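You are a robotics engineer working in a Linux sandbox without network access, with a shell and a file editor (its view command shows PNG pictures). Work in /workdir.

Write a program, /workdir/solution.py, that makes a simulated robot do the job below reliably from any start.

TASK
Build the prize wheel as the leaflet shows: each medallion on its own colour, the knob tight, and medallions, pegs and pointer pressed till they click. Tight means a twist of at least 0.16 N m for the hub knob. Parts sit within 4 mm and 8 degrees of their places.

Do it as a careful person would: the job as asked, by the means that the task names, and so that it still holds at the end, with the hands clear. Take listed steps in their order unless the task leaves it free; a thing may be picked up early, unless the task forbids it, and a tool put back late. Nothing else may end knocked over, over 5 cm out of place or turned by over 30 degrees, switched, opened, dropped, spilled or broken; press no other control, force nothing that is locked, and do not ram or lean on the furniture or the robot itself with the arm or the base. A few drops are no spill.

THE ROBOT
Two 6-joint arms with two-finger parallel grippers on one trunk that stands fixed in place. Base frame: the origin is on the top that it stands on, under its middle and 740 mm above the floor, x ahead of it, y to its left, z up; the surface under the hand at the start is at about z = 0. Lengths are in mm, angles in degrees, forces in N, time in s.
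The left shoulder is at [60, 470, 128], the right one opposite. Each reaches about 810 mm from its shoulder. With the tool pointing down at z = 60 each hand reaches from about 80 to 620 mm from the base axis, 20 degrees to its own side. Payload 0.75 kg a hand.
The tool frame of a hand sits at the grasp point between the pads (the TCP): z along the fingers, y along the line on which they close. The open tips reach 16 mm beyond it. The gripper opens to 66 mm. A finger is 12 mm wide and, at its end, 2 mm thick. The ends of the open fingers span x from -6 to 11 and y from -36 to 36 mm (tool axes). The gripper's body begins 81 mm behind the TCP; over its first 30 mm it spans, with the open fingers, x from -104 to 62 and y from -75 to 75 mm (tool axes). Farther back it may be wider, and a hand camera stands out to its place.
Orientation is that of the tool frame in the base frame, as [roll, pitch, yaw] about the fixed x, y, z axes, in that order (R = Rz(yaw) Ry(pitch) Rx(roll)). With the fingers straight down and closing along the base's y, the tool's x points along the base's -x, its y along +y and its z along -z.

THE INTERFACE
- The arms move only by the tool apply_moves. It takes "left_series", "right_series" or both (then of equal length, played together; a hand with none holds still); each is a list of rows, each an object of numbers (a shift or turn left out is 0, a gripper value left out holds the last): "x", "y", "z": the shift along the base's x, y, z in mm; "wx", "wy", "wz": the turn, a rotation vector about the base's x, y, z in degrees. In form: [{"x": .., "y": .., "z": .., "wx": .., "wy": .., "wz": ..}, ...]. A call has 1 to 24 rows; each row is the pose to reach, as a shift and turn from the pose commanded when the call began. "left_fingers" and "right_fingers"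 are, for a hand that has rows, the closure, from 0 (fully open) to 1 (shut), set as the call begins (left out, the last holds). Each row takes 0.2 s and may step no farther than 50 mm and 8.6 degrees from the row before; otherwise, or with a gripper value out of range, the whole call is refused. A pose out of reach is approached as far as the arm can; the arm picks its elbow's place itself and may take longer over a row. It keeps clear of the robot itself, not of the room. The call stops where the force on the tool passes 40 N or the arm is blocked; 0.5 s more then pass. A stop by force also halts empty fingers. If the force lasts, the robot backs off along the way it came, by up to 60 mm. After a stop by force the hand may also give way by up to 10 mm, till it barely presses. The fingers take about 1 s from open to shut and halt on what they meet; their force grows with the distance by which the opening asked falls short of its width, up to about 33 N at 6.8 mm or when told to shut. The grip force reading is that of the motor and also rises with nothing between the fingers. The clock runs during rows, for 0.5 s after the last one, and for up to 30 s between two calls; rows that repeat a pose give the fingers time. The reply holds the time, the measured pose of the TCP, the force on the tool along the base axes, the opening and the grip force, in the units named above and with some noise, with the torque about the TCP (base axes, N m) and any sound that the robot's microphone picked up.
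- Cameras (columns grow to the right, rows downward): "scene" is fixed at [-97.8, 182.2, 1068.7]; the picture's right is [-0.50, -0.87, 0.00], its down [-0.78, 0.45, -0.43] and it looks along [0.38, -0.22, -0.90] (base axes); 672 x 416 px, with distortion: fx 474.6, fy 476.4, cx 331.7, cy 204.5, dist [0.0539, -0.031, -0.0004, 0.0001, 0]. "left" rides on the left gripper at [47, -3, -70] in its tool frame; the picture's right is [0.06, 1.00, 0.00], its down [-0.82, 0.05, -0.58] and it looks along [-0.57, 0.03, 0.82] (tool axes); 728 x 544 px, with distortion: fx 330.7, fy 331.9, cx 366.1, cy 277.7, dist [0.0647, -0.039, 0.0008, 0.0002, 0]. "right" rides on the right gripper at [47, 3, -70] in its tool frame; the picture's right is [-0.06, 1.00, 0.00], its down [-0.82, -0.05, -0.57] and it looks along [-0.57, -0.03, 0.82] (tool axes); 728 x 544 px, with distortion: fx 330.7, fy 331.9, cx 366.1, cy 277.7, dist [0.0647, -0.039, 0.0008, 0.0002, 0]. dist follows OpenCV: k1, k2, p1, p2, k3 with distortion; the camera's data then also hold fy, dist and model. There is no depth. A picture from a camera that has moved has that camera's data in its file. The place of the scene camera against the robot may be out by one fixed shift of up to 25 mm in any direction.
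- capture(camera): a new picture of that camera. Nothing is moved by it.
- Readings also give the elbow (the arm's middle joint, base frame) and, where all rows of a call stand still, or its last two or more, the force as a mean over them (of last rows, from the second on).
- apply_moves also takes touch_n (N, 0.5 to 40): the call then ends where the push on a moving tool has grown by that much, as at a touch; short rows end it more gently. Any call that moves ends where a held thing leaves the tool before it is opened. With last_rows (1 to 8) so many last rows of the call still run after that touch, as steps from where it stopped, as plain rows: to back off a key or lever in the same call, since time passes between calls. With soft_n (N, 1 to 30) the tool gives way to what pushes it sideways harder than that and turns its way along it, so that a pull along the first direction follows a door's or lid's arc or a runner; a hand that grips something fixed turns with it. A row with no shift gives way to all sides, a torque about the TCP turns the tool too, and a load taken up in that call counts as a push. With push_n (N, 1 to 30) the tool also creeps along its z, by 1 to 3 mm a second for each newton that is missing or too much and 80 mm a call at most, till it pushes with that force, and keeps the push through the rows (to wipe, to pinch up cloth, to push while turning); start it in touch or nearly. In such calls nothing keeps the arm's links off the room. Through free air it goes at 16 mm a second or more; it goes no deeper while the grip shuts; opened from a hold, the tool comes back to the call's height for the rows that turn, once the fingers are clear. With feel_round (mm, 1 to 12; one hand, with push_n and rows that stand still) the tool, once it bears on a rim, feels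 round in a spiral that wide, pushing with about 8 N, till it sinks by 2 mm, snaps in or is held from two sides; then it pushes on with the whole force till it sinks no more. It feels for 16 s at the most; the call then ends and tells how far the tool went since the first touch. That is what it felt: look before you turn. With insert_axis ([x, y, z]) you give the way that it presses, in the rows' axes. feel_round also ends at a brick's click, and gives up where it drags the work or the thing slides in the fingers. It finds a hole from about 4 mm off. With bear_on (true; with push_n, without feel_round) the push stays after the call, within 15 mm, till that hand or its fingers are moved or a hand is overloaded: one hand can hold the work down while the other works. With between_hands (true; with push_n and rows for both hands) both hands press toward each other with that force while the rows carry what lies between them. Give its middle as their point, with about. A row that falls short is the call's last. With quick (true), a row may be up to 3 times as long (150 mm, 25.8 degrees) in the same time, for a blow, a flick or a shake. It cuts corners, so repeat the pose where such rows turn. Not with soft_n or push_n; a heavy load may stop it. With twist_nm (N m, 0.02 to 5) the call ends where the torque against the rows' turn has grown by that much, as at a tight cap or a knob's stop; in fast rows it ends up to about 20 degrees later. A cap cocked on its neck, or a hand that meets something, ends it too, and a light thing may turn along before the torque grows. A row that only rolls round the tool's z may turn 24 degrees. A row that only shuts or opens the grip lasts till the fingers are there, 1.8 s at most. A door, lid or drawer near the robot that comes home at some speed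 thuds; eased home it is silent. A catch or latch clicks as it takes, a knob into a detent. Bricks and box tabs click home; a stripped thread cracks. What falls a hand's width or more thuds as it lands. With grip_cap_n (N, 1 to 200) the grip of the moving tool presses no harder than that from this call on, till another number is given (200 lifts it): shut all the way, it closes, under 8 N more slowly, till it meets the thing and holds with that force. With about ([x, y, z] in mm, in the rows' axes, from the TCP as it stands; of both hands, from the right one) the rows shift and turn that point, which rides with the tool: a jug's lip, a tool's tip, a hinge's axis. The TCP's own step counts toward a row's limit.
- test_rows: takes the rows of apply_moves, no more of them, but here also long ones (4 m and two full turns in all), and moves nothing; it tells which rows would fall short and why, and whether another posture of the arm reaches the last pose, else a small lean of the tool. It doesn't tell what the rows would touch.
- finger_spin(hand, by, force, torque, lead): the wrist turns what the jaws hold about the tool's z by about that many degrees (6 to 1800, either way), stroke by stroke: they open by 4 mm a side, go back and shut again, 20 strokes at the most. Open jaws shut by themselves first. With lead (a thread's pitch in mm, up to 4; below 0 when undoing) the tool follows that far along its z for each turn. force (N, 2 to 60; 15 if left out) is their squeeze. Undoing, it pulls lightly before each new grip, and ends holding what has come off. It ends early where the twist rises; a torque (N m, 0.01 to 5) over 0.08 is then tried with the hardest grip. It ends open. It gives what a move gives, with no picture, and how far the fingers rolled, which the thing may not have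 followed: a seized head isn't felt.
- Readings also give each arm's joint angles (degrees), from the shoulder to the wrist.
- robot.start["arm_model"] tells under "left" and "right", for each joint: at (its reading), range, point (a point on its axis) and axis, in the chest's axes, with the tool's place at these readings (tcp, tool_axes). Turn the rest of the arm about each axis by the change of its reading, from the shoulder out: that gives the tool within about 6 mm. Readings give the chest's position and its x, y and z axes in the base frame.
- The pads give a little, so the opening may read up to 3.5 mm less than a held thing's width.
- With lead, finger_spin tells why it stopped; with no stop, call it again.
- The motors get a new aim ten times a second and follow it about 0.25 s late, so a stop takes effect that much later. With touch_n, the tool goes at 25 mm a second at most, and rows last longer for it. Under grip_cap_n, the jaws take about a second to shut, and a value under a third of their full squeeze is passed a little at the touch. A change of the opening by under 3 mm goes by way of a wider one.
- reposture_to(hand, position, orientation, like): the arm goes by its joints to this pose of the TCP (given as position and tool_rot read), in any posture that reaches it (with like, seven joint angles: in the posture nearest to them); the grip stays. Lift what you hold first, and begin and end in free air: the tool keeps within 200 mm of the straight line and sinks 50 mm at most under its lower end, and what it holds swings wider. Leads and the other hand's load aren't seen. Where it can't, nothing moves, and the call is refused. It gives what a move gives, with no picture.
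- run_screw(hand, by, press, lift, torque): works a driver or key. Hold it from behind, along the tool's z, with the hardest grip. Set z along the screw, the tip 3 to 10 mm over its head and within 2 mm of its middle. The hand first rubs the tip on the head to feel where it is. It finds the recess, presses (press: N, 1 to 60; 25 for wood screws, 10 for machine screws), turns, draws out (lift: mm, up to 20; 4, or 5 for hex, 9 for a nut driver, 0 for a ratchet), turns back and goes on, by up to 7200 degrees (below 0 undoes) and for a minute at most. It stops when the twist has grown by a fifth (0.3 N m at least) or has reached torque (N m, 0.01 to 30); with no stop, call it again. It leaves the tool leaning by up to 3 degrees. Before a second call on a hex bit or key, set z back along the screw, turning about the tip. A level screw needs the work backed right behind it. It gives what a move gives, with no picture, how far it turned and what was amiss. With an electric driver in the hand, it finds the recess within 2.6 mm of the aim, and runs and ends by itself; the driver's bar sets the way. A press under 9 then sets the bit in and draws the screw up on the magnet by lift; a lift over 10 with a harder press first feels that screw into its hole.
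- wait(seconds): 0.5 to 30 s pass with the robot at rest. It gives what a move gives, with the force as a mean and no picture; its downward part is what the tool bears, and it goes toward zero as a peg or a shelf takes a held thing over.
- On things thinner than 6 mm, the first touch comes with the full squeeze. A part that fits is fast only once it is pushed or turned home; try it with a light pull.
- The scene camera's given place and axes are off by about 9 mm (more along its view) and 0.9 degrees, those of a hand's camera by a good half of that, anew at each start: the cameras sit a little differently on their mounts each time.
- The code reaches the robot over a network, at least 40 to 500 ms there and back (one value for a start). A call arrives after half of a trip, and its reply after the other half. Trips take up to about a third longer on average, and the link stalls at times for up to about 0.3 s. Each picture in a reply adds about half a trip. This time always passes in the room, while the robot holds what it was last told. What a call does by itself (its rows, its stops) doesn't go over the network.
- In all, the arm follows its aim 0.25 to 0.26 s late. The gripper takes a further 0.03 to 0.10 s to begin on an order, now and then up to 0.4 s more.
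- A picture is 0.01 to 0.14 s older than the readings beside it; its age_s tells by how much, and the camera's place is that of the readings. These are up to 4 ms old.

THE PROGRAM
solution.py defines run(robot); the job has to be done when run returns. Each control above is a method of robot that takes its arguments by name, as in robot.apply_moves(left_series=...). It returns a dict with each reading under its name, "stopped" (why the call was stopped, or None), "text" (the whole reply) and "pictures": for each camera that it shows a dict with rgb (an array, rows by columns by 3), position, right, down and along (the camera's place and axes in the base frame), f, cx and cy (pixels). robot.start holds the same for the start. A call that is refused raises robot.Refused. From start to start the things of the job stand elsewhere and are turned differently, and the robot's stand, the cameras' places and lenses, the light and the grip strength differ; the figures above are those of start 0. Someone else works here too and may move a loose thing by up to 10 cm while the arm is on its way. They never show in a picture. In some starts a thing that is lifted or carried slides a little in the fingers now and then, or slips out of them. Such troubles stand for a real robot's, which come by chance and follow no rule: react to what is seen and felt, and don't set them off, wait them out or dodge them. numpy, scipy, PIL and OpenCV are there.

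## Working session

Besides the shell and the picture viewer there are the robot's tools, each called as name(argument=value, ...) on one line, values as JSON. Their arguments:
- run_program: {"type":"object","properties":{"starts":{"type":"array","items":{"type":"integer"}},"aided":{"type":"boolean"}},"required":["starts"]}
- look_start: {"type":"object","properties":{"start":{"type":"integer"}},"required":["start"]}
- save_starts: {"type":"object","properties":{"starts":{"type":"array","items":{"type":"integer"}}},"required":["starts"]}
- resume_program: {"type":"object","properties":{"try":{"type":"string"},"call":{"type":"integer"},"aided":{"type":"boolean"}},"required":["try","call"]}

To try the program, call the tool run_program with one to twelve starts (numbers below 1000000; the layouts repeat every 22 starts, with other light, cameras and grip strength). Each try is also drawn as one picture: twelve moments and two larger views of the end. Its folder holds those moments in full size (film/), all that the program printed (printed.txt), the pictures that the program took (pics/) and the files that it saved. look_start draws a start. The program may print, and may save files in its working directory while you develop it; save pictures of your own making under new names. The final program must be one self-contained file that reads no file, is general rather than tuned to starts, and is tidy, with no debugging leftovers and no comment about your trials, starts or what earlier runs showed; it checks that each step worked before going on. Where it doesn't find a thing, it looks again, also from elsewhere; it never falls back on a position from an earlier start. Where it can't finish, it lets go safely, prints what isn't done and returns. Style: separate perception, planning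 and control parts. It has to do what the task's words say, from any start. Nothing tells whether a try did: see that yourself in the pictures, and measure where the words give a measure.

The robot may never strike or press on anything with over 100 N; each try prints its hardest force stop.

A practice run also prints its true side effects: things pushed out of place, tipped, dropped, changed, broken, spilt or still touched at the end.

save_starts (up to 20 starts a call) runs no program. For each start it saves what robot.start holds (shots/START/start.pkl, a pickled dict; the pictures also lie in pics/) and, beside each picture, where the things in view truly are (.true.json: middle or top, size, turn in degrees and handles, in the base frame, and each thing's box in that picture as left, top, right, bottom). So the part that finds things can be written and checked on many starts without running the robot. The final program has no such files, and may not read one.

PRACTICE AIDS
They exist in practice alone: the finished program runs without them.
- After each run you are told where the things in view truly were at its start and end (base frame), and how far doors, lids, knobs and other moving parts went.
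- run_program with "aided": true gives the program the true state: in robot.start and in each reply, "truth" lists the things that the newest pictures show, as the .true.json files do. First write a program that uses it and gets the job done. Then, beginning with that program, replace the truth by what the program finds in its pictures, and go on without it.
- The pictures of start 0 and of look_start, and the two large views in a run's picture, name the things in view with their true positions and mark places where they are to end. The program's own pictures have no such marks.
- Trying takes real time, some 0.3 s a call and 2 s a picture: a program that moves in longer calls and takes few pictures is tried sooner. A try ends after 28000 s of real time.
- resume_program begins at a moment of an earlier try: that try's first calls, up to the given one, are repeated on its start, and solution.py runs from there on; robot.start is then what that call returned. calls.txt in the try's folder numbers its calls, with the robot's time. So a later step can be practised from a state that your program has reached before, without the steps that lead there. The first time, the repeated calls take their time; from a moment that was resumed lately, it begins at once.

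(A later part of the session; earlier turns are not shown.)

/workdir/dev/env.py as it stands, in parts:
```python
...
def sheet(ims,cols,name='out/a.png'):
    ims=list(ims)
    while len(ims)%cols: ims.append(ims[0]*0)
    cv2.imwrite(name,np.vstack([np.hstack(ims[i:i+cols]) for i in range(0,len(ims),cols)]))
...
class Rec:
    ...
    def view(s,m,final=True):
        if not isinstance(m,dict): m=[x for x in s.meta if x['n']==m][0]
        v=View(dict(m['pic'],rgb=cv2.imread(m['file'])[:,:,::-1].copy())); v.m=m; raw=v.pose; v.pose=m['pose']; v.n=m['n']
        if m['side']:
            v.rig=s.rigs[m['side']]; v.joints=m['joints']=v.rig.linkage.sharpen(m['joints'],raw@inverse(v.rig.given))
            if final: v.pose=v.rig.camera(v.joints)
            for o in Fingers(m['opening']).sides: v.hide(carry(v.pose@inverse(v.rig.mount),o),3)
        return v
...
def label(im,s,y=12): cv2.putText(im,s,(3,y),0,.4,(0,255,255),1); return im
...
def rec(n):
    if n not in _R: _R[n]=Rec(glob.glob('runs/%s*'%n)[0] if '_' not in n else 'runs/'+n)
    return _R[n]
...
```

```bash
cd /workdir; cat src/e_parts.py src/f_planning.py
```

```text
# =============================================================================================
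# Perception, third part: finding the small parts.
# =============================================================================================

def resting(kind, middle, yaw, tilt):
    """The pose of a part that stands (tilt 0), lies (90) or is upside down (180) on a spot."""
    rise = kind.radius if tilt == 90 else kind.height / 2
    return level(middle + UP * rise, yaw) @ pose(axes=rot([0, tilt, 0])) @ pose(-UP * kind.height / 2)


def match(view, kind, frame, shifts):
    """How well a picture shows a part at a pose after each shift, from 0 to 1.

    The part's colour has to fill its outline, and to end there in an edge on every side."""
    eye, middle = carry(inverse(frame), view.eye), carry(frame, UP * kind.height / 2)
    moves = (view.project(middle + shifts) - view.project(middle))[:, None]
    scores, sides = [], []
    for rows, (corners, colour) in zip(kind.outlines(eye, 2.5), kind.solids):
        if rows.shape[1]:
            pixels, normals, _ = view.across(carry(frame, rows[0]), *(rows[1:] @ frame[:3, :3].T))
            core = (pixels + view.project(carry(frame, corners.mean(0)))) / 2
            inner, outer = (tone(sample(view.rgb, pixels + d * normals + moves)) for d in (-2, 1))
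            inside, outside = (sample(view.likeness[colour], places + moves) / np.float32(255)
                               for places in (core, pixels + 3 * normals))
            scores.append([np.minimum(length(inner - outer) / .18, 1) * (1 - .6 * outside), inside])
            sides.append(np.maximum(normals @ spokes(8)[:, :2].T, 0) ** 4 + 1e-3)
    (edge, inside), sides = np.dstack(scores), np.vstack(sides)
    return np.prod(edge @ sides / sides.sum(0), 1) ** (1 / 8) * np.minimum(.25 + inside.mean(1), 1)


def locate(views, kind, frame, reach):
    """The best score over several pictures, and the pose for it, within `reach` on the level."""
    steps = np.arange(-reach, reach + .1, 1.25)
    shifts, scores = grid(steps, steps), []
    for view in views:
        score = match(view, kind, frame, shifts).reshape(len(steps), -1)
        scores.append((.2 * score + .8 * maximum_filter(score, 3)).ravel())
    scores = np.sum(scores, 0) / (len(views) + .2)
    return scores.max(), shifted(frame, shifts[scores.argmax()])


def visible(view, points, space):
    """Which points a picture shows from near enough, with nothing large in the way."""
    sights = view.eye - points
    seen = view.shows(view.project(points)) & (length(sights) < 400) & (unit(sights)[:, 2] > .45)
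    for way in (6, 16, 32, 60, 100):
        seen[seen] = space.distance((points + unit(sights) * way)[seen]) > 0
    return seen


def blobs(views, cells, space):
    """For each colour of a part, the cells of a 4 mm map above which a patch of it stands out."""
    points, layers = cells.reshape(-1, 3), []
    colours = {kind.solids[0][1] for kind in KINDS}
    for rise in (7, 16):
        total, count = {colour: np.zeros(len(points)) for colour in colours}, .3
        for view in views:
            seen = visible(view, points + UP * rise, space)
            count = count + seen
            for colour in colours if seen.any() else ():
                total[colour][seen] += sample(view.likeness[colour], view.project(points[seen] + UP * rise))
        layers.append({colour: (total[colour] / count / 255).reshape(cells.shape[:2]) for colour in colours})
    for colour in colours:
        strength = np.max([cv2.GaussianBlur(layer[colour], (0, 0), size) - cv2.GaussianBlur(layer[colour], (0, 0), 4 * size)
                           for layer in layers for size in (.8, 1.6, 3.2)], 0)
        peaks = (strength == maximum_filter(strength, 5)) & (strength > .2)
        yield colour, cells[peaks][np.argsort(-strength[peaks])[:35 if colour == "brass" else 14]]


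def candidates(views, cells, space):
    """Scores, kinds and poses of whatever looks like a part on a map of the table."""
    for colour, spots in blobs(views, cells, space):
        trace("blobs", colour, len(spots))  # DEV
        for spot, kind in itertools.product(spots, KINDS):
            if kind.solids[0][1] != colour:
                continue
            around = spot + lathe((kind.radius, 8), (kind.radius, kind.height))[::4]
            useful = sorted((view for view in views if visible(view, around, space).mean() > .8),
                            key=lambda view: length(view.eye - spot))[:4]
            for tilts in ((0,), (90, 180)) if useful else ():
                found = [locate(useful, kind, resting(kind, spot, yaw, tilt), 7.5) for tilt in tilts
                         for yaw in range(0, 360, 15 if tilt == 90 or kind is POINTER else 360)]
                score, frame = max(found, key=lambda option: option[0])
                if space.distance(carry(frame, kind.corners) + 3 * UP).min() > -3:
                    yield score * (1 - .1 * (1 - frame[2, 2])), kind, frame
                if not .15 < score < .7 or kind in (POINTER, BEARING):
                    break


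# =============================================================================================
# Planning: free space, paths, viewpoints and grasps.
# =============================================================================================

def block(frame, half_x, half_y, height, corner=0.0):
    """An obstacle: a box with rounded corners that stands on its frame."""
    return inverse(frame @ pose(UP * height / 2))[:3], (half_x, half_y, height / 2), corner


def drum(frame, radius, height):
    return block(frame, radius, radius, height, radius)


class Space:
    """The table and a set of obstacles on it."""

    def __init__(self, blocks):
        self.frames, self.halves, self.corners = map(np.array, zip(*blocks))

    def distance(self, points):
        """From each point to the nearest obstacle; negative inside."""
        beyond = np.abs(self.frames[..., :3] @ points.T + self.frames[..., 3:])
        x, y, z = (beyond - self.halves[..., None]).transpose(1, 0, 2)
        corner = self.corners[:, None]
        return np.minimum(self.joined(self.joined(x + corner, y + corner) - corner, z).min(0),
                          points[:, 2])

    @staticmethod
    def joined(a, b):
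        larger = np.maximum(a, b)
        return np.where(np.minimum(a, b) > 0, np.sqrt(a * a + b * b), larger)

    def clearance(self, tool, body):
        """The least distance to a body on the tool, given as rows of point and radius."""
        return np.min(self.distance(carry(tool, body[:, :3])) - body[:, 3])


def hand_body(opening):
    """Balls that stand for the fingers, the gripper with its cameras, and the wrist."""
    balls = []
    for back in (0, 4, 9, 15, 22, 30, 40, 52, 68):
        half, inner = 5 + .366 * min(back, 60), opening / 2 + .1 * back
        outer = opening / 2 + 2 + .455 * min(back, 60)
        section = [(x * half, inner) for x in (-1, -.5, 0, .5, 1)]
        section += [(x * (5 + .2 * back), outer) for x in (-1, 0, 1)]
        balls += [(PAD + x, y * side, TIP - back, back / 20) for x, y in section for side in (1, -1)]
    balls += [(*p, 7) for p in grid((-35, -10, 15), np.linspace(-72, 72, 7), -84)]
    balls += [(*p, 7) for p in grid((38, 59), np.linspace(-72, 72, 7), -84)]
    balls += [(*p, 7) for p in grid((-101, -70), (-25, 0, 25), -84)]
    balls += [(*p, 7) for p in grid((-101, 59), (-40, 0, 40), -125)]
    return np.array(balls + [(47, 0, -72, 14), (0, 0, -150, 45), (0, 0, -200, 50)])


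def line(start, goal, stride, turn=5.0):
    """Evenly spaced poses on the straight way from one pose to another."""
    way = gap(goal, start)
    count = int(np.ceil(max(length(way[:3]) / stride, length(way[3:]) / turn, 1)))
    return [pose(start[:3, 3] + way[:3] * share, rot(way[3:] * share) @ start[:3, :3])
            for share in np.arange(1, count + 1) / count]


def joint_line(linkage, start, goal, stride=42.0, turn=7.0):
    speeds = np.array([linkage.jacobian(joints) @ (goal - start)
                       for joints in np.linspace(start, goal, 3)])
    count = max(length(speeds[:, :3]).max() / stride, length(speeds[:, 3:]).max() / turn,
                np.abs(goal - start).max() / (1.7 * turn), 1)
    return list(np.linspace(start, goal, int(np.ceil(count)) + 1)[1:])


def raised(linkage, joints, height):
    """The joints with the tool at least so high, drawn back where the arm is too short."""
    tool = linkage.tool(joints)
    rise = max(height - tool[2, 3], 0)
    upright = linkage.solve(shifted(tool, UP * rise), joints[3], 4)
    if upright is not None and np.abs(upright - joints).max() < 45:
        return upright
    return joints - np.array([0, 1, .3, 0, 0, 0]) * rise / 11


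def route(linkage, start, goal, space, body):
    """A path of joint angles that passes over the obstacles, no higher than it must."""
    def room(joints):
        return space.clearance(linkage.tool(joints), body)

    wanted, options = min(22, room(start) - 1, room(goal) - 1), []
    for height in (0, 110, 150, 200, 260):
        stops = [start, raised(linkage, start, height), raised(linkage, goal, height), goal]
        folded = np.r_[(start[0] + goal[0]) / 2, REST[1:5], (start[5] + goal[5]) / 2]
        for stops in [stops] + [stops[:2] + [folded] + stops[2:]] * (height > 150):
            path = [joints for a, b in zip(stops, stops[1:]) if np.abs(a - b).max() > 1e-3
                    for joints in joint_line(linkage, a, b)] or [goal]
            options.append((min(map(room, path)), path))
            if options[-1][0] >= wanted:
                return path
    return max(options, key=lambda option: option[0])[1]


def strain(joints):
    """How awkward a posture is: forearm rolled, wrist or elbow nearly straight, hand spun far."""
    return ((joints[3] / 40) ** 2 + (joints[5] / 150) ** 2 + (max(25 - abs(joints[4]), 0) / 12) ** 2
            + (max(40 - joints[2], 0) / 15) ** 2)


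def vantages(rig, targets, space, distances, count, seed):
    """Random postures, well clear of everything, from which the camera sees some target."""
    chance, body, found = np.random.default_rng(seed), hand_body(WIDE_OPEN), []
    sight = rig.mount[:3, :3] @ unit(np.array([0, -.38, 1]))
    for target in chance.choice(targets, 8 * count):
        yaw = heading(target - rig.linkage.shoulder)
        axes = (hand_axes(yaw, chance.uniform(-22, 28)) @ rot([chance.normal(0, 8), 0, 0])
                @ rot([0, 0, chance.normal(0, 45)]))
        reach = rig.mount[:3, 3] + sight * chance.uniform(*distances)
        tool = pose(target - axes @ reach, axes)
        joints = rig.linkage.solve(tool, margin=9)
        if joints is not None and joints[4] > 20 and strain(joints) < 2:
            if space.clearance(tool, body) > 45 and unfolded(rig.linkage, joints):
                found.append(joints)
        if len(found) == count:
            break
    return found


def unfolded(linkage, joints):
    """Whether the hand keeps away from the arm's own foot and upper arm."""
    tool, points, _ = linkage.chain(joints)
    corners = carry(tool, np.vstack([grid((-104, 62), (-75, 0, 75), -95), [[0, 0, 0]]])) - points[1]
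    upper = points[2] - points[1]
    nearest = np.clip(corners @ upper / (upper @ upper), 0, 1)[:, None] * upper
    return length(corners - nearest).min() > 70 and length((points[3] - points[1])[:2]) > 90


def in_picture(camera, points):
    """Which points a hand camera at this pose has in view, past its open fingers."""
    x, y, depth = carry(inverse(camera), points).T
    x, y = np.abs(x) / np.maximum(depth, 1), y / np.maximum(depth, 1)
    return (y > -.68) & (y < .45) & np.where(y < -.3, x < .9, x < .3 + .25 * y)


def cover(rig, cells, space, seed):
    """Few postures whose pictures show each cell of the table twice, from near and apart."""
    postures = vantages(rig, cells, space, (200, 290), 250, seed)
    cameras = [rig.linkage.tool(joints) @ rig.mount for joints in postures]
    sights = np.array([camera[:3, 3] - cells for camera in cameras]).reshape(-1, len(cells), 3)
    useful = (length(sights) < 350) & (unit(sights)[..., 2] > .55)
    useful &= np.array([in_picture(camera, cells) for camera in cameras], bool).reshape(useful.shape)
    needed, chosen = np.full(len(cells), 2), []
    while postures and np.max(useful @ needed) > len(cells) / 60:
        best = np.argmax(useful @ needed)
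        chosen.append(postures[best])
        needed = np.maximum(needed - useful[best], 0)
        useful &= ~(useful[best] & (np.sum(unit(sights) * unit(sights[best]), -1) > .96))
    return chosen


def tour(start, postures):
    """The postures in an order that keeps the ways short."""
    left = list(postures)
    while left:
        start = left.pop(int(np.argmin([length(joints - start) for joints in left])))
        yield start
```

```bash
cd /workdir; cat src/g_control.py src/h_job.py dev/hook.py dev/build.sh dev/lg.sh
```

```text
# =============================================================================================
# Control: moving one arm.
# =============================================================================================

class Setback(Exception):
    """A step did not go as planned."""


class Arm:
    """One arm, moved in true (calibrated) coordinates, with its sag and friction allowed for."""

    FRICTION = np.array([.22, .58, .51, .19, .15, .40])
    SAG = np.array([0, 1.02, .58, .5, .5, 0])

    def __init__(self, robot, side):
        self.robot, self.side = robot, side
        self.linkage = Linkage(robot.start["arm_model"][side], robot.start["chest position"])
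        self.take(robot.start)
        camera = View(robot.start["pictures"][side]).pose
        self.rig = HandRig(self.linkage, inverse(self.linkage.tool(self.readings)) @ camera)
        self.command = self.order(self.joints)

    def take(self, reply):
        axes = Rotation.from_euler("xyz", reply[self.side + "_tool_rot"], degrees=True).as_matrix()
        angles = np.array(reply[self.side + "_joint angles"])[Linkage.MOVING] * self.linkage.signs
        self.readings = self.linkage.sharpen(angles, pose(reply[self.side + "_position"], axes))
        self.opening = reply[self.side + "_opening"]
        self.reply = reply
        return reply

    @property
    def joints(self):
        return self.readings + self.rig.error(self.readings)

    @property
    def tool(self):
        return self.linkage.tool(self.joints)

    def order(self, joints):
        """The joint angles to command so that the arm balances at the given true ones."""
        return joints - self.rig.error(joints) - self.SAG * self.linkage.burden(joints)

    def posture(self, tool):
        joints = self.linkage.solve(tool, self.joints[3])
        if joints is None:
            raise Setback(f"the {self.side} arm does not reach")
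        return joints

    def play(self, orders, opening=None, **options):
        """One call of the robot, through commanded joint angles."""
        origin = self.linkage.tool(self.command)
        options[self.side + "_series"] = [
            dict(zip(("x", "y", "z", "wx", "wy", "wz"), gap(self.linkage.tool(q), origin).tolist()))
            for q in orders]
        if opening is not None:
            options[self.side + "_fingers"] = float(np.clip(1 - opening / WIDE_OPEN, 0, 1))
        reply = self.take(self.robot.apply_moves(**options))
        self.command = self.order(self.joints) if reply["stopped"] else orders[-1]
        trace("play", self)  # DEV
        return reply

    def follow(self, path, **options):
        """Runs through true joint angles, leading each joint by its friction."""
        orders, lead, last = [self.command], np.zeros(6), self.joints
        for joints in path:
            lead, last = np.clip(lead + (joints - last) / .04, -1, 1), joints
            orders += joint_line(self.linkage, orders[-1], self.order(joints) + self.FRICTION * lead,
                                 48.5, 8.3)
        for first in range(1, len(orders), 24):
            reply = self.play(orders[first:first + 24], **options)
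            lag = gap(self.linkage.tool(self.command), self.linkage.tool(self.order(self.joints)))
            if reply["stopped"] or length(lag[:3]) > 35:
                self.command = self.order(self.joints)
                raise Setback(f"the {self.side} arm was held up ({reply['stopped']})")
        trace("follow", self, last)  # DEV

    def shake(self, order, **options):
        """Commands joint angles with a fading tremor, which frees the joints from their friction."""
        tremor = np.array([2, -1.8, 1.6, -1.4, 1.2, -1, 0])[:, None] * self.FRICTION
        return self.play(joint_line(self.linkage, self.command, order, 12, 3) + list(order + tremor),
                         **options)

    def settle(self, goal, tolerance, point=(PAD, 0, TIP), tries=8):
        """Brings a point of the tool to rest within a tolerance of where it is in a nearby pose."""
        joints = self.posture(goal)
        for attempt in range(tries):
            self.shake(self.order(joints))
            self.command = self.command + (self.joints - joints) / min(attempt + 1, 3)
            miss = carry(self.tool, point) - carry(goal, point)
            trace("settle", miss)  # DEV
            if length(miss * [1, 1, .4]) < tolerance * (1 + attempt / tries):
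                break

    def reposture(self, joints):
        tool = self.linkage.tool(self.order(joints))
        angles = np.insert(self.order(joints) * self.linkage.signs, 2, 0)
        euler = Rotation.from_matrix(tool[:3, :3]).as_euler("xyz", degrees=True)
        self.take(self.robot.reposture_to(hand=self.side, position=tool[:3, 3].tolist(),
                                          orientation=euler.tolist(), like=angles.tolist()))
        self.command = self.order(joints)

    def travel(self, goal, space, load=np.zeros((0, 4)), **options):
        body = np.vstack([hand_body(options.get("opening", self.opening)), load])
        self.follow(route(self.linkage, self.joints, goal, space, body), **options)

    def glide(self, goal, stride=15.0, **options):
        """Moves the tool straight to a pose."""
        self.follow([self.posture(tool) for tool in line(self.tool, goal, stride)], **options)

    def look(self):
        view = View(self.robot.capture(camera=self.side)["pictures"][self.side])
        self.readings = self.linkage.sharpen(self.readings, view.pose @ inverse(self.rig.given))
        view.rig, view.joints = self.rig, self.readings
        view.pose = self.rig.camera(self.readings)
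        trace("look", self, view)  # DEV
        return view

    def mask(self, view):
        for outline in Fingers(self.opening).sides:
            view.hide(carry(self.tool, outline), 3)
        return view


# =============================================================================================
# The job.
# =============================================================================================

class Job:
    def __init__(self, robot):
        self.robot, self.calibration = robot, Calibration()
        self.arms = self.left, self.right = Arm(robot, "left"), Arm(robot, "right")
        for arm in self.arms:
            self.calibration.add(arm.rig)
        self.marks, self.seeds = {}, itertools.count()

    def space(self):
        blocks = [drum(np.eye(4), 48, 130), drum(np.eye(4), 35, 600)]
        for arm in self.arms:
            foot = pose(arm.linkage.shoulder * [1, 1, 0])
            blocks += [drum(foot, 108, 22), drum(foot, 72, 160)]
        if self.marks:
            base, leaflet = self.marks["base"].frame, self.marks["leaflet"].frame
            blocks += [block(base, *BASE.size, BASE.corner), drum(base @ pose(AXLE), 6, AXLE_TOP - 22),
                       drum(base @ pose(POST), 4, POST_TOP - 22),
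                       block(leaflet @ pose(axes=LEAFLET.slope) @ pose([LEAFLET.HEIGHT / 2, 0, -60]),
                             LEAFLET.HEIGHT / 2, LEAFLET.HALF_WIDTH, 60), block(np.eye(4), 900, 900, 62)]
        return Space(blocks)

    def park(self, arm):
        arm.travel(REST + [np.sign(arm.linkage.shoulder[1]) * 15, 0, 0, 0, 0, 0], self.space())

    def overview(self):
        for arm in self.arms:
            self.park(arm)
        view = View(self.robot.capture(camera="scene")["pictures"]["scene"])
        view.rig = self.calibration.add(SceneRig(view))
        trace("look", None, view)  # DEV
        for name, shape, at, yaw, turn in (("base", BASE, (320, 50, 0), -90, 10),
                                           ("tray", TRAY, (320, -250, 0), -90, 10),
                                           ("wheel", WHEEL, (320, 330, 4), -90, 70),
                                           ("leaflet", LEAFLET, (500, 50, 0), 0, 5)):
            frame, score = search(view, shape, level(at, yaw), variances(80, 80, .01, .01, .01, turn))
            self.marks[name] = self.calibration.add(
                Landmark(shape, level([*frame[:2, 3], at[2]], heading(frame[:, 0])),
                         [30, 30, .2, .03, .03, 6]))
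            self.calibration.sight(view, self.marks[name])

    def observe(self, arm, joints):
        arm.travel(joints, self.space())
        arm.shake(arm.order(joints))
        arm.command = arm.order(arm.joints)
        view = arm.look()
        if not getattr(arm, "seated", False):
            arm.seated = self.calibration.sight_fingers(view, arm.opening)
        arm.mask(view)
        for mark in sorted(self.marks.values(), key=lambda mark: length(mark.frame[:3, 3] - view.eye)):
            if length(mark.frame[:3, 3] - view.eye) < 520:
                self.calibration.sight(view, mark)
        return view

    def calibrate(self, arm, names):
        for distances, count in (((340, 400), 1), ((200, 300), 4)):
            postures = [joints for name in names for joints in vantages(
                arm.rig, [self.marks[name].frame[:3, 3]], self.space(), distances, count,
                next(self.seeds))]
            for joints in tour(arm.joints, postures):
                self.observe(arm, joints)

    def survey(self):
        cells = carry(self.marks["tray"].frame, grid(np.arange(-460, 300, 25), np.arange(-290, 270, 25), 10))
        local = carry(inverse(self.marks["leaflet"].frame), cells)
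        cells = cells[((local[:, 0] < 0) | (np.abs(local[:, 1]) > 220)) & (self.space().distance(cells + 75 * UP) > 15)]
        for joints in tour(self.right.joints, cover(self.right.rig, cells, self.space(), next(self.seeds))):
            self.observe(self.right, joints)

# ---------------- DEV ----------------
import pickle, time, os, traceback
np.set_printoptions(suppress=True,precision=2,linewidth=220)
LOGF=[]; VIEWS=[]; MOVES=[]; PLAYS=[]; T0=time.time()
def log(*a): LOGF.append(' '.join(map(str,a)))
STD=('clock','left_','right_','chest','left joints','right joints')
class Spy:
    def __init__(s,robot): s.r=robot; s.start=robot.start; s.Refused=robot.Refused; s.n=0; s.truth=robot.start.get('truth'); s.t=0; s.all=list(s.truth or []); s.start0={k:v for k,v in robot.start.items() if k!='pictures'}
    def __getattr__(s,k):
        def f(**a):
            t=time.time(); s.n+=1; r=getattr(s.r,k)(**a); s.t+=time.time()-t
            if r.get('truth'): s.truth=r['truth']
            if k=='capture': s.pic=r['pictures'][a['camera']]; log(f'#{s.n} capture',a['camera']); return r
            side=a.get('hand') or ('left' if 'left_series' in a else 'right')
            o={x:(np.round(y,2).tolist() if not isinstance(y,str) else y) for x,y in a.items() if 'series' not in x}
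            ex=[l for l in r['text'].split('\n') if l and not l.startswith(STD)]
            if side+'_position' in r: log(f'#{s.n}',k,side,len(a.get(side+'_series',[])),o,'t',r['clock'],np.array(r[side+'_position']),'f',np.array(r[side+'_wrist_force']),'tq',np.array(r[side+'_torque']),'op',r[side+'_opening'],r[side+'_grip_force'],r['stopped'] or '',ex or '')
            else: log(f'#{s.n}',k,r['text'])
            return r
        return f
def trace(tag,*a):
    if tag=='sight': v,l,f,d=a; log('   sight',type(l.shape).__name__,'doubt %.1f m %.0f sh %.2f'%(d,f.matched,f.share),offset(l.frame,f.frame))
    elif tag=='fingers': log('   fingers',a[1].share)
    elif tag=='follow':
        arm,q=a; log('      miss',gap(arm.tool,arm.linkage.tool(q)),'dq',arm.joints-q,'q',q.round(0)); MOVES.append((arm.side,q,arm.joints-q))
    elif tag=='play': arm=a[0]; PLAYS.append((arm.side,arm.command,arm.readings,arm.reply[arm.side+'_wrist_force']+arm.reply[arm.side+'_torque']))
    elif tag=='look':
        arm,v=a; v.n=SPY.n; VIEWS.append(dict(n=SPY.n,pic={k:x for k,x in SPY.pic.items() if k!='rgb'},side=arm and arm.side,joints=v.joints,opening=arm and arm.opening,pose=v.pose,mount=arm and arm.rig.mount,truth=SPY.truth))
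    else: log('  ',tag,*a)
RESUME=None
class _P(pickle.Pickler):
    def persistent_id(s,o):
        if isinstance(o,Spy): return 'SPY'
        return s.names.get(id(o))
class _U(pickle.Unpickler):
    def persistent_load(s,n): return eval(n,globals())
def checkpoint(job,name=''):
    G=globals(); me=Job.__module__
    with open(f'ck{SPY.n}.pkl','wb') as f:
        p=_P(f); p.names={id(v):k for k,v in G.items() if k not in('job','SPY') and ((isinstance(v,type) or callable(v)) and getattr(v,'__module__',0)==me or type(v).__module__==me)}
        for k,v in G.items():
            if isinstance(v,dict) and k.isupper():
                for kk,vv in v.items():
                    if type(vv).__module__==me: p.names[id(vv)]=f'{k}[{kk!r}]'
        p.dump((job,SPY.all,SPY.start0))
    log('CHECKPOINT',SPY.n,name)
def run(robot):
    global SPY,job
    SPY=Spy(robot); job=None
    try:
        if RESUME:
            job,SPY.all,SPY.start0=_U(open('/workdir/runs/%s/ck%d.pkl'%RESUME[:2],'rb')).load(); SPY.n=RESUME[-1]
            if len(RESUME)>2:
                for a in job.arms: a.take(robot.start); a.command=a.order(a.joints)
        else: job=Job(SPY)
        main(job)
    except Exception: log(traceback.format_exc()); print(traceback.format_exc()[-600:])
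    finally:
        print('calls',SPY.n,'real %.0f robot %.0f'%(time.time()-T0,SPY.t))
        open('log.txt','w').write('\n'.join(LOGF))
        pickle.dump(dict(views=VIEWS,moves=MOVES,plays=PLAYS,start=SPY.start0,rigs={a.side:(a.rig.given,a.rig.values) for a in job.arms},marks={k:m.frame for k,m in job.marks.items()}),open('log.pkl','wb'))
#!/bin/sh
cd /workdir; cat src/*.py dev/hook.py "$@" > solution.py; python3 -c "import solution"
#!/bin/sh
grep -v -e 'capture' -e 'TRUTH wheel base \[358.0, 40.0' -e '   miss' "$@" | sed -e 's/apply_moves/mv/; s/  */ /g; s/\[ /[/g; s/ \]/]/g; s/_fingers//; s/\.0,/,/g; s/\.0\]/]/g' | cut -c1-330
```

```bash
cd /workdir; cat dev/lab.py dev/env.py dev/x4.py; cat dev/mo.py; ls runs; ls shots
```

```text
def T(name,i=0,now=False):
    L=[x for x in (SPY.truth if now else SPY.all) if name in x['name']]; return L[i] if L else None
def foot(t): return np.array([*t['centre'][:2],t['foot_top_z'][0]])
def tell(*names):
    for t in SPY.truth or []:
        if any(n in t['name'] for n in names): log('      TRUTH',t['name'],t['centre'],'yaw',t['yaw'],'tilt',t['tilt'],t['foot_top_z'])
SEEN=[]
def near(p,r=40):
    key=lambda t:(t['name'].split()[-1],np.array(t['centre']).astype(int).tolist(),'yaw',int(t['yaw']),'tilt',t['tilt'],np.array(t['foot_top_z']).astype(int).tolist())
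    if not SEEN: SEEN.extend(map(key,SPY.all))
    for t in SPY.truth or []:
        if key(t) not in SEEN: SEEN.append(key(t)); log('      T',*key(t))
def at(arm,p,lean=0,dyaw=0,depth=14,yaw=None):
    if yaw is None: yaw=heading(p-arm.linkage.shoulder)+dyaw
    return pose(p,hand_axes(yaw,lean))@pose([-PAD,0,-depth])
def goto(arm,tool,**o): arm.travel(arm.posture(tool),job.space(),np.array([[PAD,0,35,15]]),**o)
def hold(arm,n=2,**o): return arm.play([arm.command]*n,**o)
def snap(arm,*names):
    v=arm.look(); log('      tip',carry(arm.tool,[PAD,0,14])); near(carry(arm.tool,[PAD,0,14])); return v
def pick(arm,tool,opening=66,up=70,**o):
    goto(arm,shifted(tool,UP*up),opening=opening); arm.glide(shifted(tool,UP*35)); arm.settle(shifted(tool,UP*35),1.5); snap(arm)
    arm.glide(shifted(tool,UP*2),6); arm.settle(tool,.6); snap(arm)
    hold(arm,1,opening=0,**o); hold(arm,2); snap(arm)
    arm.glide(shifted(tool,UP*up),10); snap(arm)
def raw(arm,rows,**o):
    o[arm.side+'_series']=[dict(zip(('x','y','z','wx','wy','wz'),map(float,r))) for r in rows]
    r=arm.take(SPY.apply_moves(**o)); arm.command=arm.order(arm.joints); return r
def sock(a):
    t=T('prize',now=True); return carry(level(foot(t)*[1,1,0]+UP*34,t['yaw']),polar(82,a,16))
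def held(arm):
    p=carry(arm.tool,[PAD,0,14]); t=min(SPY.truth,key=lambda t:length(t['centre']-p)); return foot(t)
import os
os.environ['OMP_NUM_THREADS']=os.environ['OPENBLAS_NUM_THREADS']='1'
import glob,pickle,time,json,sys
for _f in sorted(glob.glob('/workdir/src/*.py')): exec(compile(open(_f).read(),_f,'exec'))
np.set_printoptions(suppress=True,precision=2,linewidth=200)
def dots(im,px,sc,col=(0,255,255),rad=1):
    for u in px:
        if abs(u).max()<2000: cv2.circle(im,tuple(np.round(((u+.5)*sc-.5)*8).astype(int).tolist()),int(8*rad),col,-1,cv2.LINE_AA,3)
    return im
def draw(v,Ps,sc=1,im=None,col=(0,255,255),rad=1):
    if im is None: im=cv2.resize(v.rgb[:,:,::-1],None,fx=sc,fy=sc,interpolation=cv2.INTER_CUBIC if sc>1 else cv2.INTER_AREA)
    return dots(im,v.project(Ps),sc,col,rad)
def sheet(ims,cols,name='out/a.png'):
    ims=list(ims)
    while len(ims)%cols: ims.append(ims[0]*0)
    cv2.imwrite(name,np.vstack([np.hstack(ims[i:i+cols]) for i in range(0,len(ims),cols)]))
def trace(*a): pass
class Rec:
    def __init__(s,d):
        s.d=d; s.D=D=pickle.load(open(d+'/log.pkl','rb')); st=D['start']; s.marks=D['marks']; s.rigs={}
        for k,(g,v) in D['rigs'].items(): s.rigs[k]=HandRig(Linkage(st['arm_model'][k],st['chest position']),g); s.rigs[k].values[:len(v)]=v
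        s.meta=D['views']; F=sorted([f for f in glob.glob(d+'/pics/*.png')],key=lambda f:int(os.path.basename(f).split('_')[0]))
        for m,f in zip(s.meta,F[-len(s.meta):] if len(F)>=len(s.meta) else F[3:]): m['file']=f
    def view(s,m,final=True):
        if not isinstance(m,dict): m=[x for x in s.meta if x['n']==m][0]
        v=View(dict(m['pic'],rgb=cv2.imread(m['file'])[:,:,::-1].copy())); v.m=m; raw=v.pose; v.pose=m['pose']; v.n=m['n']
        if m['side']:
            v.rig=s.rigs[m['side']]; v.joints=m['joints']=v.rig.linkage.sharpen(m['joints'],raw@inverse(v.rig.given))
            if final: v.pose=v.rig.camera(v.joints)
            for o in Fingers(m['opening']).sides: v.hide(carry(v.pose@inverse(v.rig.mount),o),3)
        return v
    def truth(s):
        T=[]
        for m in s.meta:
            for t in m['truth'] or []:
                if not any(t['name']==u['name'] and length(np.subtract(t['centre'],u['centre']))<4 for u in T): T.append(t)
        return T
def kind_of(t):
    n=t['name']
    for k in KINDS:
        if n.endswith(k.name): return k
def frame_of(t,flip=False):
    k=kind_of(t); c=np.array(t['centre'],float)
    if k is POINTER: return level(c+polar(20,t['yaw'])-UP*9.5,t['yaw']+180)
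    A=np.eye(3)
    if t['tilt']>45: A=rot([0,0,t['yaw']+90+180*flip])@rot([0,t['tilt'],0])
    return pose(c,A)@pose(-UP*k.height/2)
def crop(v,c,half,sc,*sets):
    u=v.project(np.array([c]))[0].round().astype(int); M=np.float32([[sc,0,(half-u[0]+.5)*sc-.5],[0,sc,(half-u[1]+.5)*sc-.5]])
    im=cv2.warpAffine(v.rgb[:,:,::-1],M,(int(2*half*sc),)*2,flags=cv2.INTER_CUBIC); im=np.uint8(255*(im/255.)**.75)
    for P,col in zip(sets,((255,255,0),(255,0,255),(0,255,0))): dots(im,v.project(P)-u+half,sc,col,.8)
    return im[::-1,::-1].copy()
def label(im,s,y=12): cv2.putText(im,s,(3,y),0,.4,(0,255,255),1); return im
_R={}
def rec(n):
    if n not in _R: _R[n]=Rec(glob.glob('runs/%s*'%n)[0] if '_' not in n else 'runs/'+n)
    return _R[n]
SURV='005_start5 005_start21 006_start1 006_start2 006_start6 006_start9 006_start10 006_start12 006_start17 006_start19'.split()
def main(job):
    R=job.right; job.park(job.left); job.park(R); ch=np.random.default_rng(0); out=[]
    while len(out)<450:
        p=R.linkage.shoulder*[1,1,0]+polar(ch.uniform(115,270),ch.uniform(-30,120),ch.choice([8,20,90]))
        q=R.linkage.solve(at(R,p,ch.uniform(-35,50),ch.uniform(-180,180)),margin=4)
        if q is None: continue
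        o=R.linkage.tool(R.command); qs=np.linspace(R.joints,q,13)[1:]
        r=SPY.r.test_rows(right_series=[dict(zip(("x","y","z","wx","wy","wz"),gap(R.linkage.tool(R.order(x)),o).tolist())) for x in qs])
        out.append((q,R.order(q),r))
    pickle.dump(out,open('tr.pkl','wb'))
import sys,cv2,numpy as np,glob,os
# mo.py out cols scale rot files...
out,cols,sc,rot=sys.argv[1],int(sys.argv[2]),float(sys.argv[3]),int(sys.argv[4])
ims=[]
for f in sys.argv[5:]:
    crop=None
    if ':' in f: f,c=f.split(':'); crop=list(map(int,c.split(',')))
    im=cv2.imread(f)
    if crop: im=im[crop[1]:crop[3],crop[0]:crop[2]]
    if rot: im=im[::-1,::-1]
    im=cv2.resize(im,None,fx=sc,fy=sc,interpolation=cv2.INTER_CUBIC if sc>1 else cv2.INTER_AREA)
    cv2.putText(im,os.path.basename(f)[:-4],(4,14),0,0.45,(0,255,255),1)
    ims.append(im)
h=max(i.shape[0] for i in ims); w=max(i.shape[1] for i in ims)
ims=[cv2.copyMakeBorder(i,0,h-i.shape[0],0,w-i.shape[1],cv2.BORDER_CONSTANT) for i in ims]
while len(ims)%cols: ims.append(ims[0]*0)
cv2.imwrite(out,np.vstack([np.hstack(ims[i:i+cols]) for i in range(0,len(ims),cols)]))
003_start0
004_start0
004_start14
004_start5
005_start21
005_start5
006_start1
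006_start10
006_start12
006_start17
006_start19
006_start2
006_start6
006_start9
007_start2
008_start2
008_start5
009_start5
010_start0
010_start5
011_start0
012_start0
013_start0
014_start0
015_start0
016_start0
017_start0
018_start0
019_start0
020_start0
021_start0
022_start0
023_start0
024_start0
025_start0
026_start0
027_start0
028_start0
0
1
10
11
12
13
14
15
16
17
18
19
2
20
21
3
4
5
6
7
8
9
```

View /workdir/start0/pics/000_scene.png

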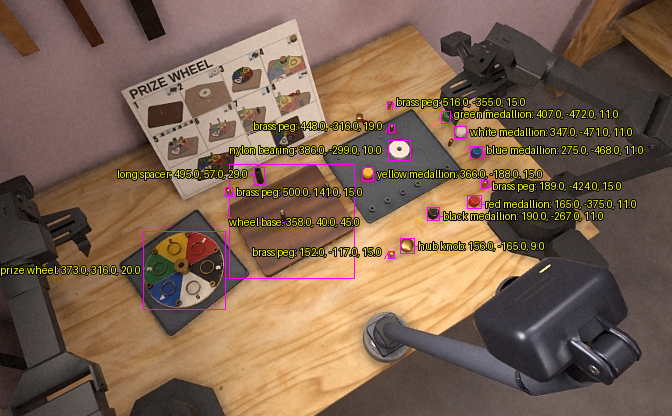

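```bash
cd /workdir; cat dev/det1.py; cat dev/an13.py | head -40; python3 - <<'E'
import json,glob
print(json.load(open('shots/0/pics/000_scene.true.json')) if False else glob.glob('shots/0/**',recursive=True))
d=json.load(open(glob.glob('shots/0/**/*scene.true.json',recursive=True)[0]))
print(type(d)); 
for t in (d if isinstance(d,list) else d['things'])[:4]: print(t)
E
```

```text
exec(open('dev/env.py').read())
def setup(d):
    r=rec(d); M=r.marks; views=[r.view(m) for m in r.meta if m['side']=='right'][-24:]
    bl=[drum(np.eye(4),48,130),drum(pose([60,-470,0]),105,22),drum(pose([60,-470,0]),72,160),block(M['base'],*BASE.size,BASE.corner),block(M['leaflet']@pose(axes=LEAFLET.slope)@pose([150,0,-160]),150,210,160)]
    space=Space(bl); xs,ys=np.arange(-470,310,4.),np.arange(-300,290,4.)
    loc=grid(xs,ys); loc[:,2]=4*np.all(np.abs(loc[:,:2])<TRAY.size[:2],1); cells=carry(M['tray'],loc).reshape(len(xs),len(ys),3)
    return r,views,cells,space
if __name__=='__main__':
  ims=[]
  for d in SURV[int(sys.argv[1]):int(sys.argv[2])]:
    r,views,cells,space=setup(d); T=[t for t in r.truth() if kind_of(t)]; t0=time.time()
    [v.likeness for v in views]; t1=time.time()
    C=sorted(candidates(views,cells,space),key=lambda c:-c[0]); print(d,len(C),'time %.1f %.1f'%(t1-t0,time.time()-t1))
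    keep=[]; out=[]
    for s,k,f in C:
        c=carry(f,UP*k.height/2); dup=[o for o in keep if length((o[0]-c)[:2])<(o[1].radius+k.radius)*.9]
        if dup:
            if not dup[0][2] : dup[0][2].append('%s %d'%(k.name[:3],s*100))
            continue
        keep.append((c,k,[],s,f))
    for c,k,alt,s,f in keep[:21]:
        t=min(T,key=lambda t:length(t['centre']-c)); tilt=np.degrees(np.arccos(f[2,2])); ok=length(t['centre']-c)<(30 if k is POINTER else 12)
        out.append(('' if ok and kind_of(t) is k and abs(tilt-t['tilt'])<30 else 'WRONG:' if ok else '?%d,%d:'%tuple(c[:2]))+'%s%s %d'%(k.name[:3],'' if tilt<5 else '/%d'%tilt,s*100)+('(%s)'%alt[0] if alt and int(alt[0][4:])>s*100-15 else ''))
    print('  ',', '.join(out)); print('   missed',[(t['name'],t['centre']) for t in T if min(length(t['centre']-o[0]) for o in keep[:21])>(12 if 'poin' not in t['name'] else 30)])
exec(open('dev/env.py').read())
ims=[]
for name,specs in eval(sys.argv[1]):
    for sp in specs.split():
        d,n=sp.split(':'); v=rec(d).view(int(n)); t=min([t for t in v.m['truth'] if name in t['name']],key=lambda t:length(t['centre']-v.eye)); k=kind_of(t); f=frame_of(t); v.clear[:]=1
        def cov(f): ray=f[:3,:3].T@unit(t['centre']-v.eye); C=variances(3,3,3,.5,.5,3); C[:3,:3]-=8.99*np.outer(ray,ray); return C
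        fits=[align(v,k,frame_of(t,fl),cov(frame_of(t,fl)),(6,4,3,2),shifted(frame_of(t,fl),v.pose[:3,:3]@s)) for fl in range(1+(t['tilt']>45)) for s in grid((-2,0,2),(-2,0,2))]; fit=max(fits,key=lambda f:f.matched)
        c=carry(fit.frame,UP*k.height/2); dist=length(c-v.eye); half=int(np.hypot(k.radius,k.height/2)*1.2*331/dist)+2
        im=cv2.resize(crop(v,c,half,370/2/half,carry(fit.frame,k.edges(v,fit.frame).points[::2])),(370,370))
        free=align(v,k,fit.frame,variances(3,3,3,.5,.5,3),(3,2,2))
        ims.append(label(im,sp+' %.2f'%fit.share)); print(name,sp,'along ray %.1f'%(unit(c-v.eye)@(carry(free.frame,UP*k.height/2)-t['centre'])))
sheet(ims,4)
['shots/0/', 'shots/0/start.pkl', 'shots/0/pics', 'shots/0/pics/000_scene.png', 'shots/0/pics/000_left.json', 'shots/0/pics/000_left.png', 'shots/0/pics/000_scene.json', 'shots/0/pics/000_scene.true.json', 'shots/0/pics/000_right.true.json', 'shots/0/pics/000_right.png', 'shots/0/pics/000_left.true.json', 'shots/0/pics/000_right.json']
<class 'dict'>
{'name': 'wheel base', 'centre': [358.0, 40.0, 45.0], 'size': [250.0, 210.0, 91.0], 'yaw': -90.0, 'tilt': 0, 'foot_top_z': [0.0, 91.0], 'box': [229, 164, 354, 278]}
{'name': 'nylon bearing', 'centre': [386.0, -299.0, 10.0], 'size': [54.0, 54.0, 12.0], 'yaw': 112.0, 'tilt': 0, 'foot_top_z': [4.0, 16.0], 'box': [388, 140, 410, 160]}
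{'name': 'prize wheel', 'centre': [373.0, 316.0, 20.0], 'size': [184.0, 184.0, 32.0], 'yaw': -60.0, 'tilt': 0, 'foot_top_z': [4.0, 36.0], 'box': [143, 231, 225, 309]}
{'name': 'long spacer', 'centre': [495.0, 57.0, 29.0], 'size': [18.0, 18.0, 58.0], 'yaw': -103.0, 'tilt': 0, 'foot_top_z': [0.0, 58.0], 'box': [254, 167, 264, 184]}
```

```bash
cd /workdir; python3 - <<'E'
exec(open('dev/env.py').read())
for n in ['011','012','015','016','017','018','019','024','025','026','027']:
    try:
        r=rec(n); print(n,[(m['n'],m['side'][0] if m['side'] else 's',round(m['opening'] or 0)) for m in r.meta])
    except Exception as e: print(n,e)
st=r.D['start']; print(st['arm_model']['right']['range'])
E
```

```text
011 [(68, 'r', 66), (76, 'r', 66), (79, 'r', 51), (81, 'r', 51), (87, 'r', 51), (91, 'r', 51), (93, 'r', 51), (95, 'r', 51), (97, 'r', 51), (99, 'r', 51), (101, 'r', 51), (103, 'r', 66), (105, 'r', 66), (111, 'l', 66), (115, 'l', 66), (118, 'l', 34), (120, 'l', 34), (124, 'l', 34), (126, 'l', 34), (128, 'l', 34), (130, 'l', 33), (132, 'l', 33)]
012 [(131, 'l', 34), (133, 'l', 34), (135, 'l', 34), (137, 'l', 34), (139, 'l', 34), (141, 'l', 34), (143, 'l', 34), (145, 'l', 66), (147, 'l', 66), (152, 'r', 66), (158, 'r', 66), (161, 'r', 31), (163, 'r', 31), (169, 'r', 31), (171, 'r', 66), (173, 'r', 66), (180, 'l', 66), (186, 'l', 66), (189, 'l', 31), (191, 'l', 31), (194, 'l', 31), (199, 'l', 31)]
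015 [(291, 'l', 31), (293, 'l', 31), (295, 'l', 31), (297, 'l', 31), (304, 'l', 31), (306, 'l', 31), (308, 'l', 31), (310, 'l', 31), (316, 'l', 31), (318, 'l', 31), (320, 'l', 31), (322, 'l', 31), (328, 'l', 31), (330, 'l', 31), (332, 'l', 31), (334, 'l', 31), (341, 'l', 31), (343, 'l', 30), (345, 'l', 30), (347, 'l', 30), (349, 'l', 30), (351, 'l', 30), (353, 'l', 30), (355, 'l', 30), (357, 'l', 31), (359, 'l', 31), (361, 'l', 31), (363, 'l', 31), (367, 'l', 66)]
016 [(373, 'r', 66), (383, 'r', 66), (386, 'r', 0), (388, 'r', 0), (393, 'r', 0), (397, 'r', 0), (400, 'r', 0), (402, 'r', 0), (404, 'r', 0), (406, 'r', 0), (408, 'r', 0), (410, 'r', 0), (412, 'r', 0), (414, 'r', 0), (416, 'r', 0), (418, 'r', 0), (420, 'r', 0), (422, 'r', 0), (424, 'r', 0), (426, 'r', 0), (429, 'r', 16), (431, 'r', 42), (442, 'r', 40), (452, 'r', 40), (455, 'r', 0), (457, 'r', 0), (462, 'r', 0), (464, 'r', 0), (472, 'r', 0)]
017 [(373, 'r', 66), (380, 'r', 66), (383, 'r', 25), (385, 'r', 25), (390, 'r', 25), (399, 'r', 25), (402, 'r', 25), (404, 'r', 25), (406, 'r', 25), (408, 'r', 25), (410, 'r', 25), (412, 'r', 25), (414, 'r', 25), (416, 'r', 25), (418, 'r', 25), (420, 'r', 25), (422, 'r', 25), (424, 'r', 25), (426, 'r', 25), (428, 'r', 25), (430, 'r', 25), (432, 'r', 25), (434, 'r', 25), (436, 'r', 25), (439, 'r', 42), (441, 'r', 42), (445, 'r', 40), (453, 'r', 40), (456, 'r', 10), (458, 'r', 10), (461, 'r', 10), (463, 'r', 10), (470, 'r', 10)]
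018 [(471, 'r', 10), (480, 'r', 10), (482, 'r', 11), (484, 'r', 11), (486, 'r', 11), (488, 'r', 11), (497, 'r', 11), (499, 'r', 11), (501, 'r', 11), (503, 'r', 11), (505, 'r', 11), (510, 'r', 11), (512, 'r', 11), (514, 'r', 11), (516, 'r', 11), (518, 'r', 11), (524, 'r', 11), (526, 'r', 11), (528, 'r', 11), (530, 'r', 11), (532, 'r', 11), (541, 'r', 11), (543, 'r', 11), (545, 'r', 11), (547, 'r', 11), (549, 'r', 11), (558, 'r', 11), (560, 'r', 11), (562, 'r', 11), (564, 'r', 11), (566, 'r', 11), (574, 'r', 11), (576, 'r', 11), (578, 'r', 11), (580, 'r', 11), (582, 'r', 11), (585, 'r', 11), (587, 'r', 11), (589, 'r', 11), (591, 'r', 11), (593, 'r', 11), (597, 'r', 11), (599, 'r', 11), (601, 'r', 11), (603, 'r', 11), (605, 'r', 11)]
019 [(471, 'r', 10), (477, 'r', 10), (479, 'r', 10), (481, 'r', 10), (483, 'r', 10), (485, 'r', 10), (487, 'r', 10), (491, 'r', 26), (495, 'r', 40), (500, 'r', 40), (503, 'r', 11), (505, 'r', 11), (509, 'r', 11), (513, 'r', 11), (519, 'r', 11), (521, 'r', 11), (523, 'r', 11)]
024 [(497, 'r', 18), (499, 'r', 18), (501, 'r', 18), (503, 'r', 18), (505, 'r', 18), (507, 'r', 18), (509, 'r', 18), (511, 'r', 18), (514, 'r', 66), (517, 'r', 66), (520, 'r', 66), (523, 'r', 66), (526, 'r', 66), (529, 'r', 66), (533, 'r', 66), (537, 'l', 66), (541, 'l', 44), (547, 'l', 44), (550, 'l', 17), (552, 'l', 17), (554, 'l', 17), (556, 'l', 17), (565, 'l', 17), (567, 'l', 17), (569, 'l', 17), (571, 'l', 17), (573, 'l', 17), (575, 'l', 17), (577, 'l', 17), (580, 'l', 44), (586, 'r', 44), (596, 'r', 44), (599, 'r', 25), (601, 'r', 0), (603, 'r', 0), (610, 'r', 0)]
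025 [(616, 'r', 36), (626, 'r', 36), (629, 'r', 0)]
026 [(615, 'r', 36), (621, 'r', 36), (624, 'r', 19), (626, 'r', 19), (628, 'r', 19), (631, 'r', 19)]
027 [(637, 'r', 19), (639, 'r', 19), (641, 'r', 19), (643, 'r', 19), (645, 'r', 19), (647, 'r', 19), (651, 'r', 36), (655, 'r', 30), (659, 'r', 30), (662, 'r', 10), (664, 'r', 10), (671, 'r', 30), (675, 'r', 30), (679, 'r', 30), (682, 'r', 11), (684, 'r', 11), (687, 'r', 11), (690, 'r', 11), (692, 'r', 11), (694, 'r', 11), (696, 'r', 11), (698, 'r', 11), (700, 'r', 30), (702, 'r', 30)]
[[-175.0, 175.0], [-104.0, 70.0], [0.0, 0.0], [2.0, 178.0], [-175.0, 175.0], [-105.0, 126.0], [-175.0, 175.0]]
```

```bash
cd /workdir; cat > dev/pv.py <<'E'
exec(open('dev/env.py').read())
# pv.py cols scale run:n ...
ims=[]
for sp in sys.argv[3:]:
    d,n=sp.split(':'); v=rec(d).view(int(n)); s=float(sys.argv[2])
    im=cv2.resize(v.rgb[::-1,::-1,::-1],(int(728*s),int(544*s)),interpolation=cv2.INTER_AREA); ims.append(label(np.uint8(255*(im/255.)**.8),sp))
sheet(ims,int(sys.argv[1]))
E
python3 dev/pv.py 4 .55 011:87 011:91 011:105 011:124 012:133 012:169 017:390 017:399 017:463 019:477 024:556 026:631
```

```text
(no output)
```

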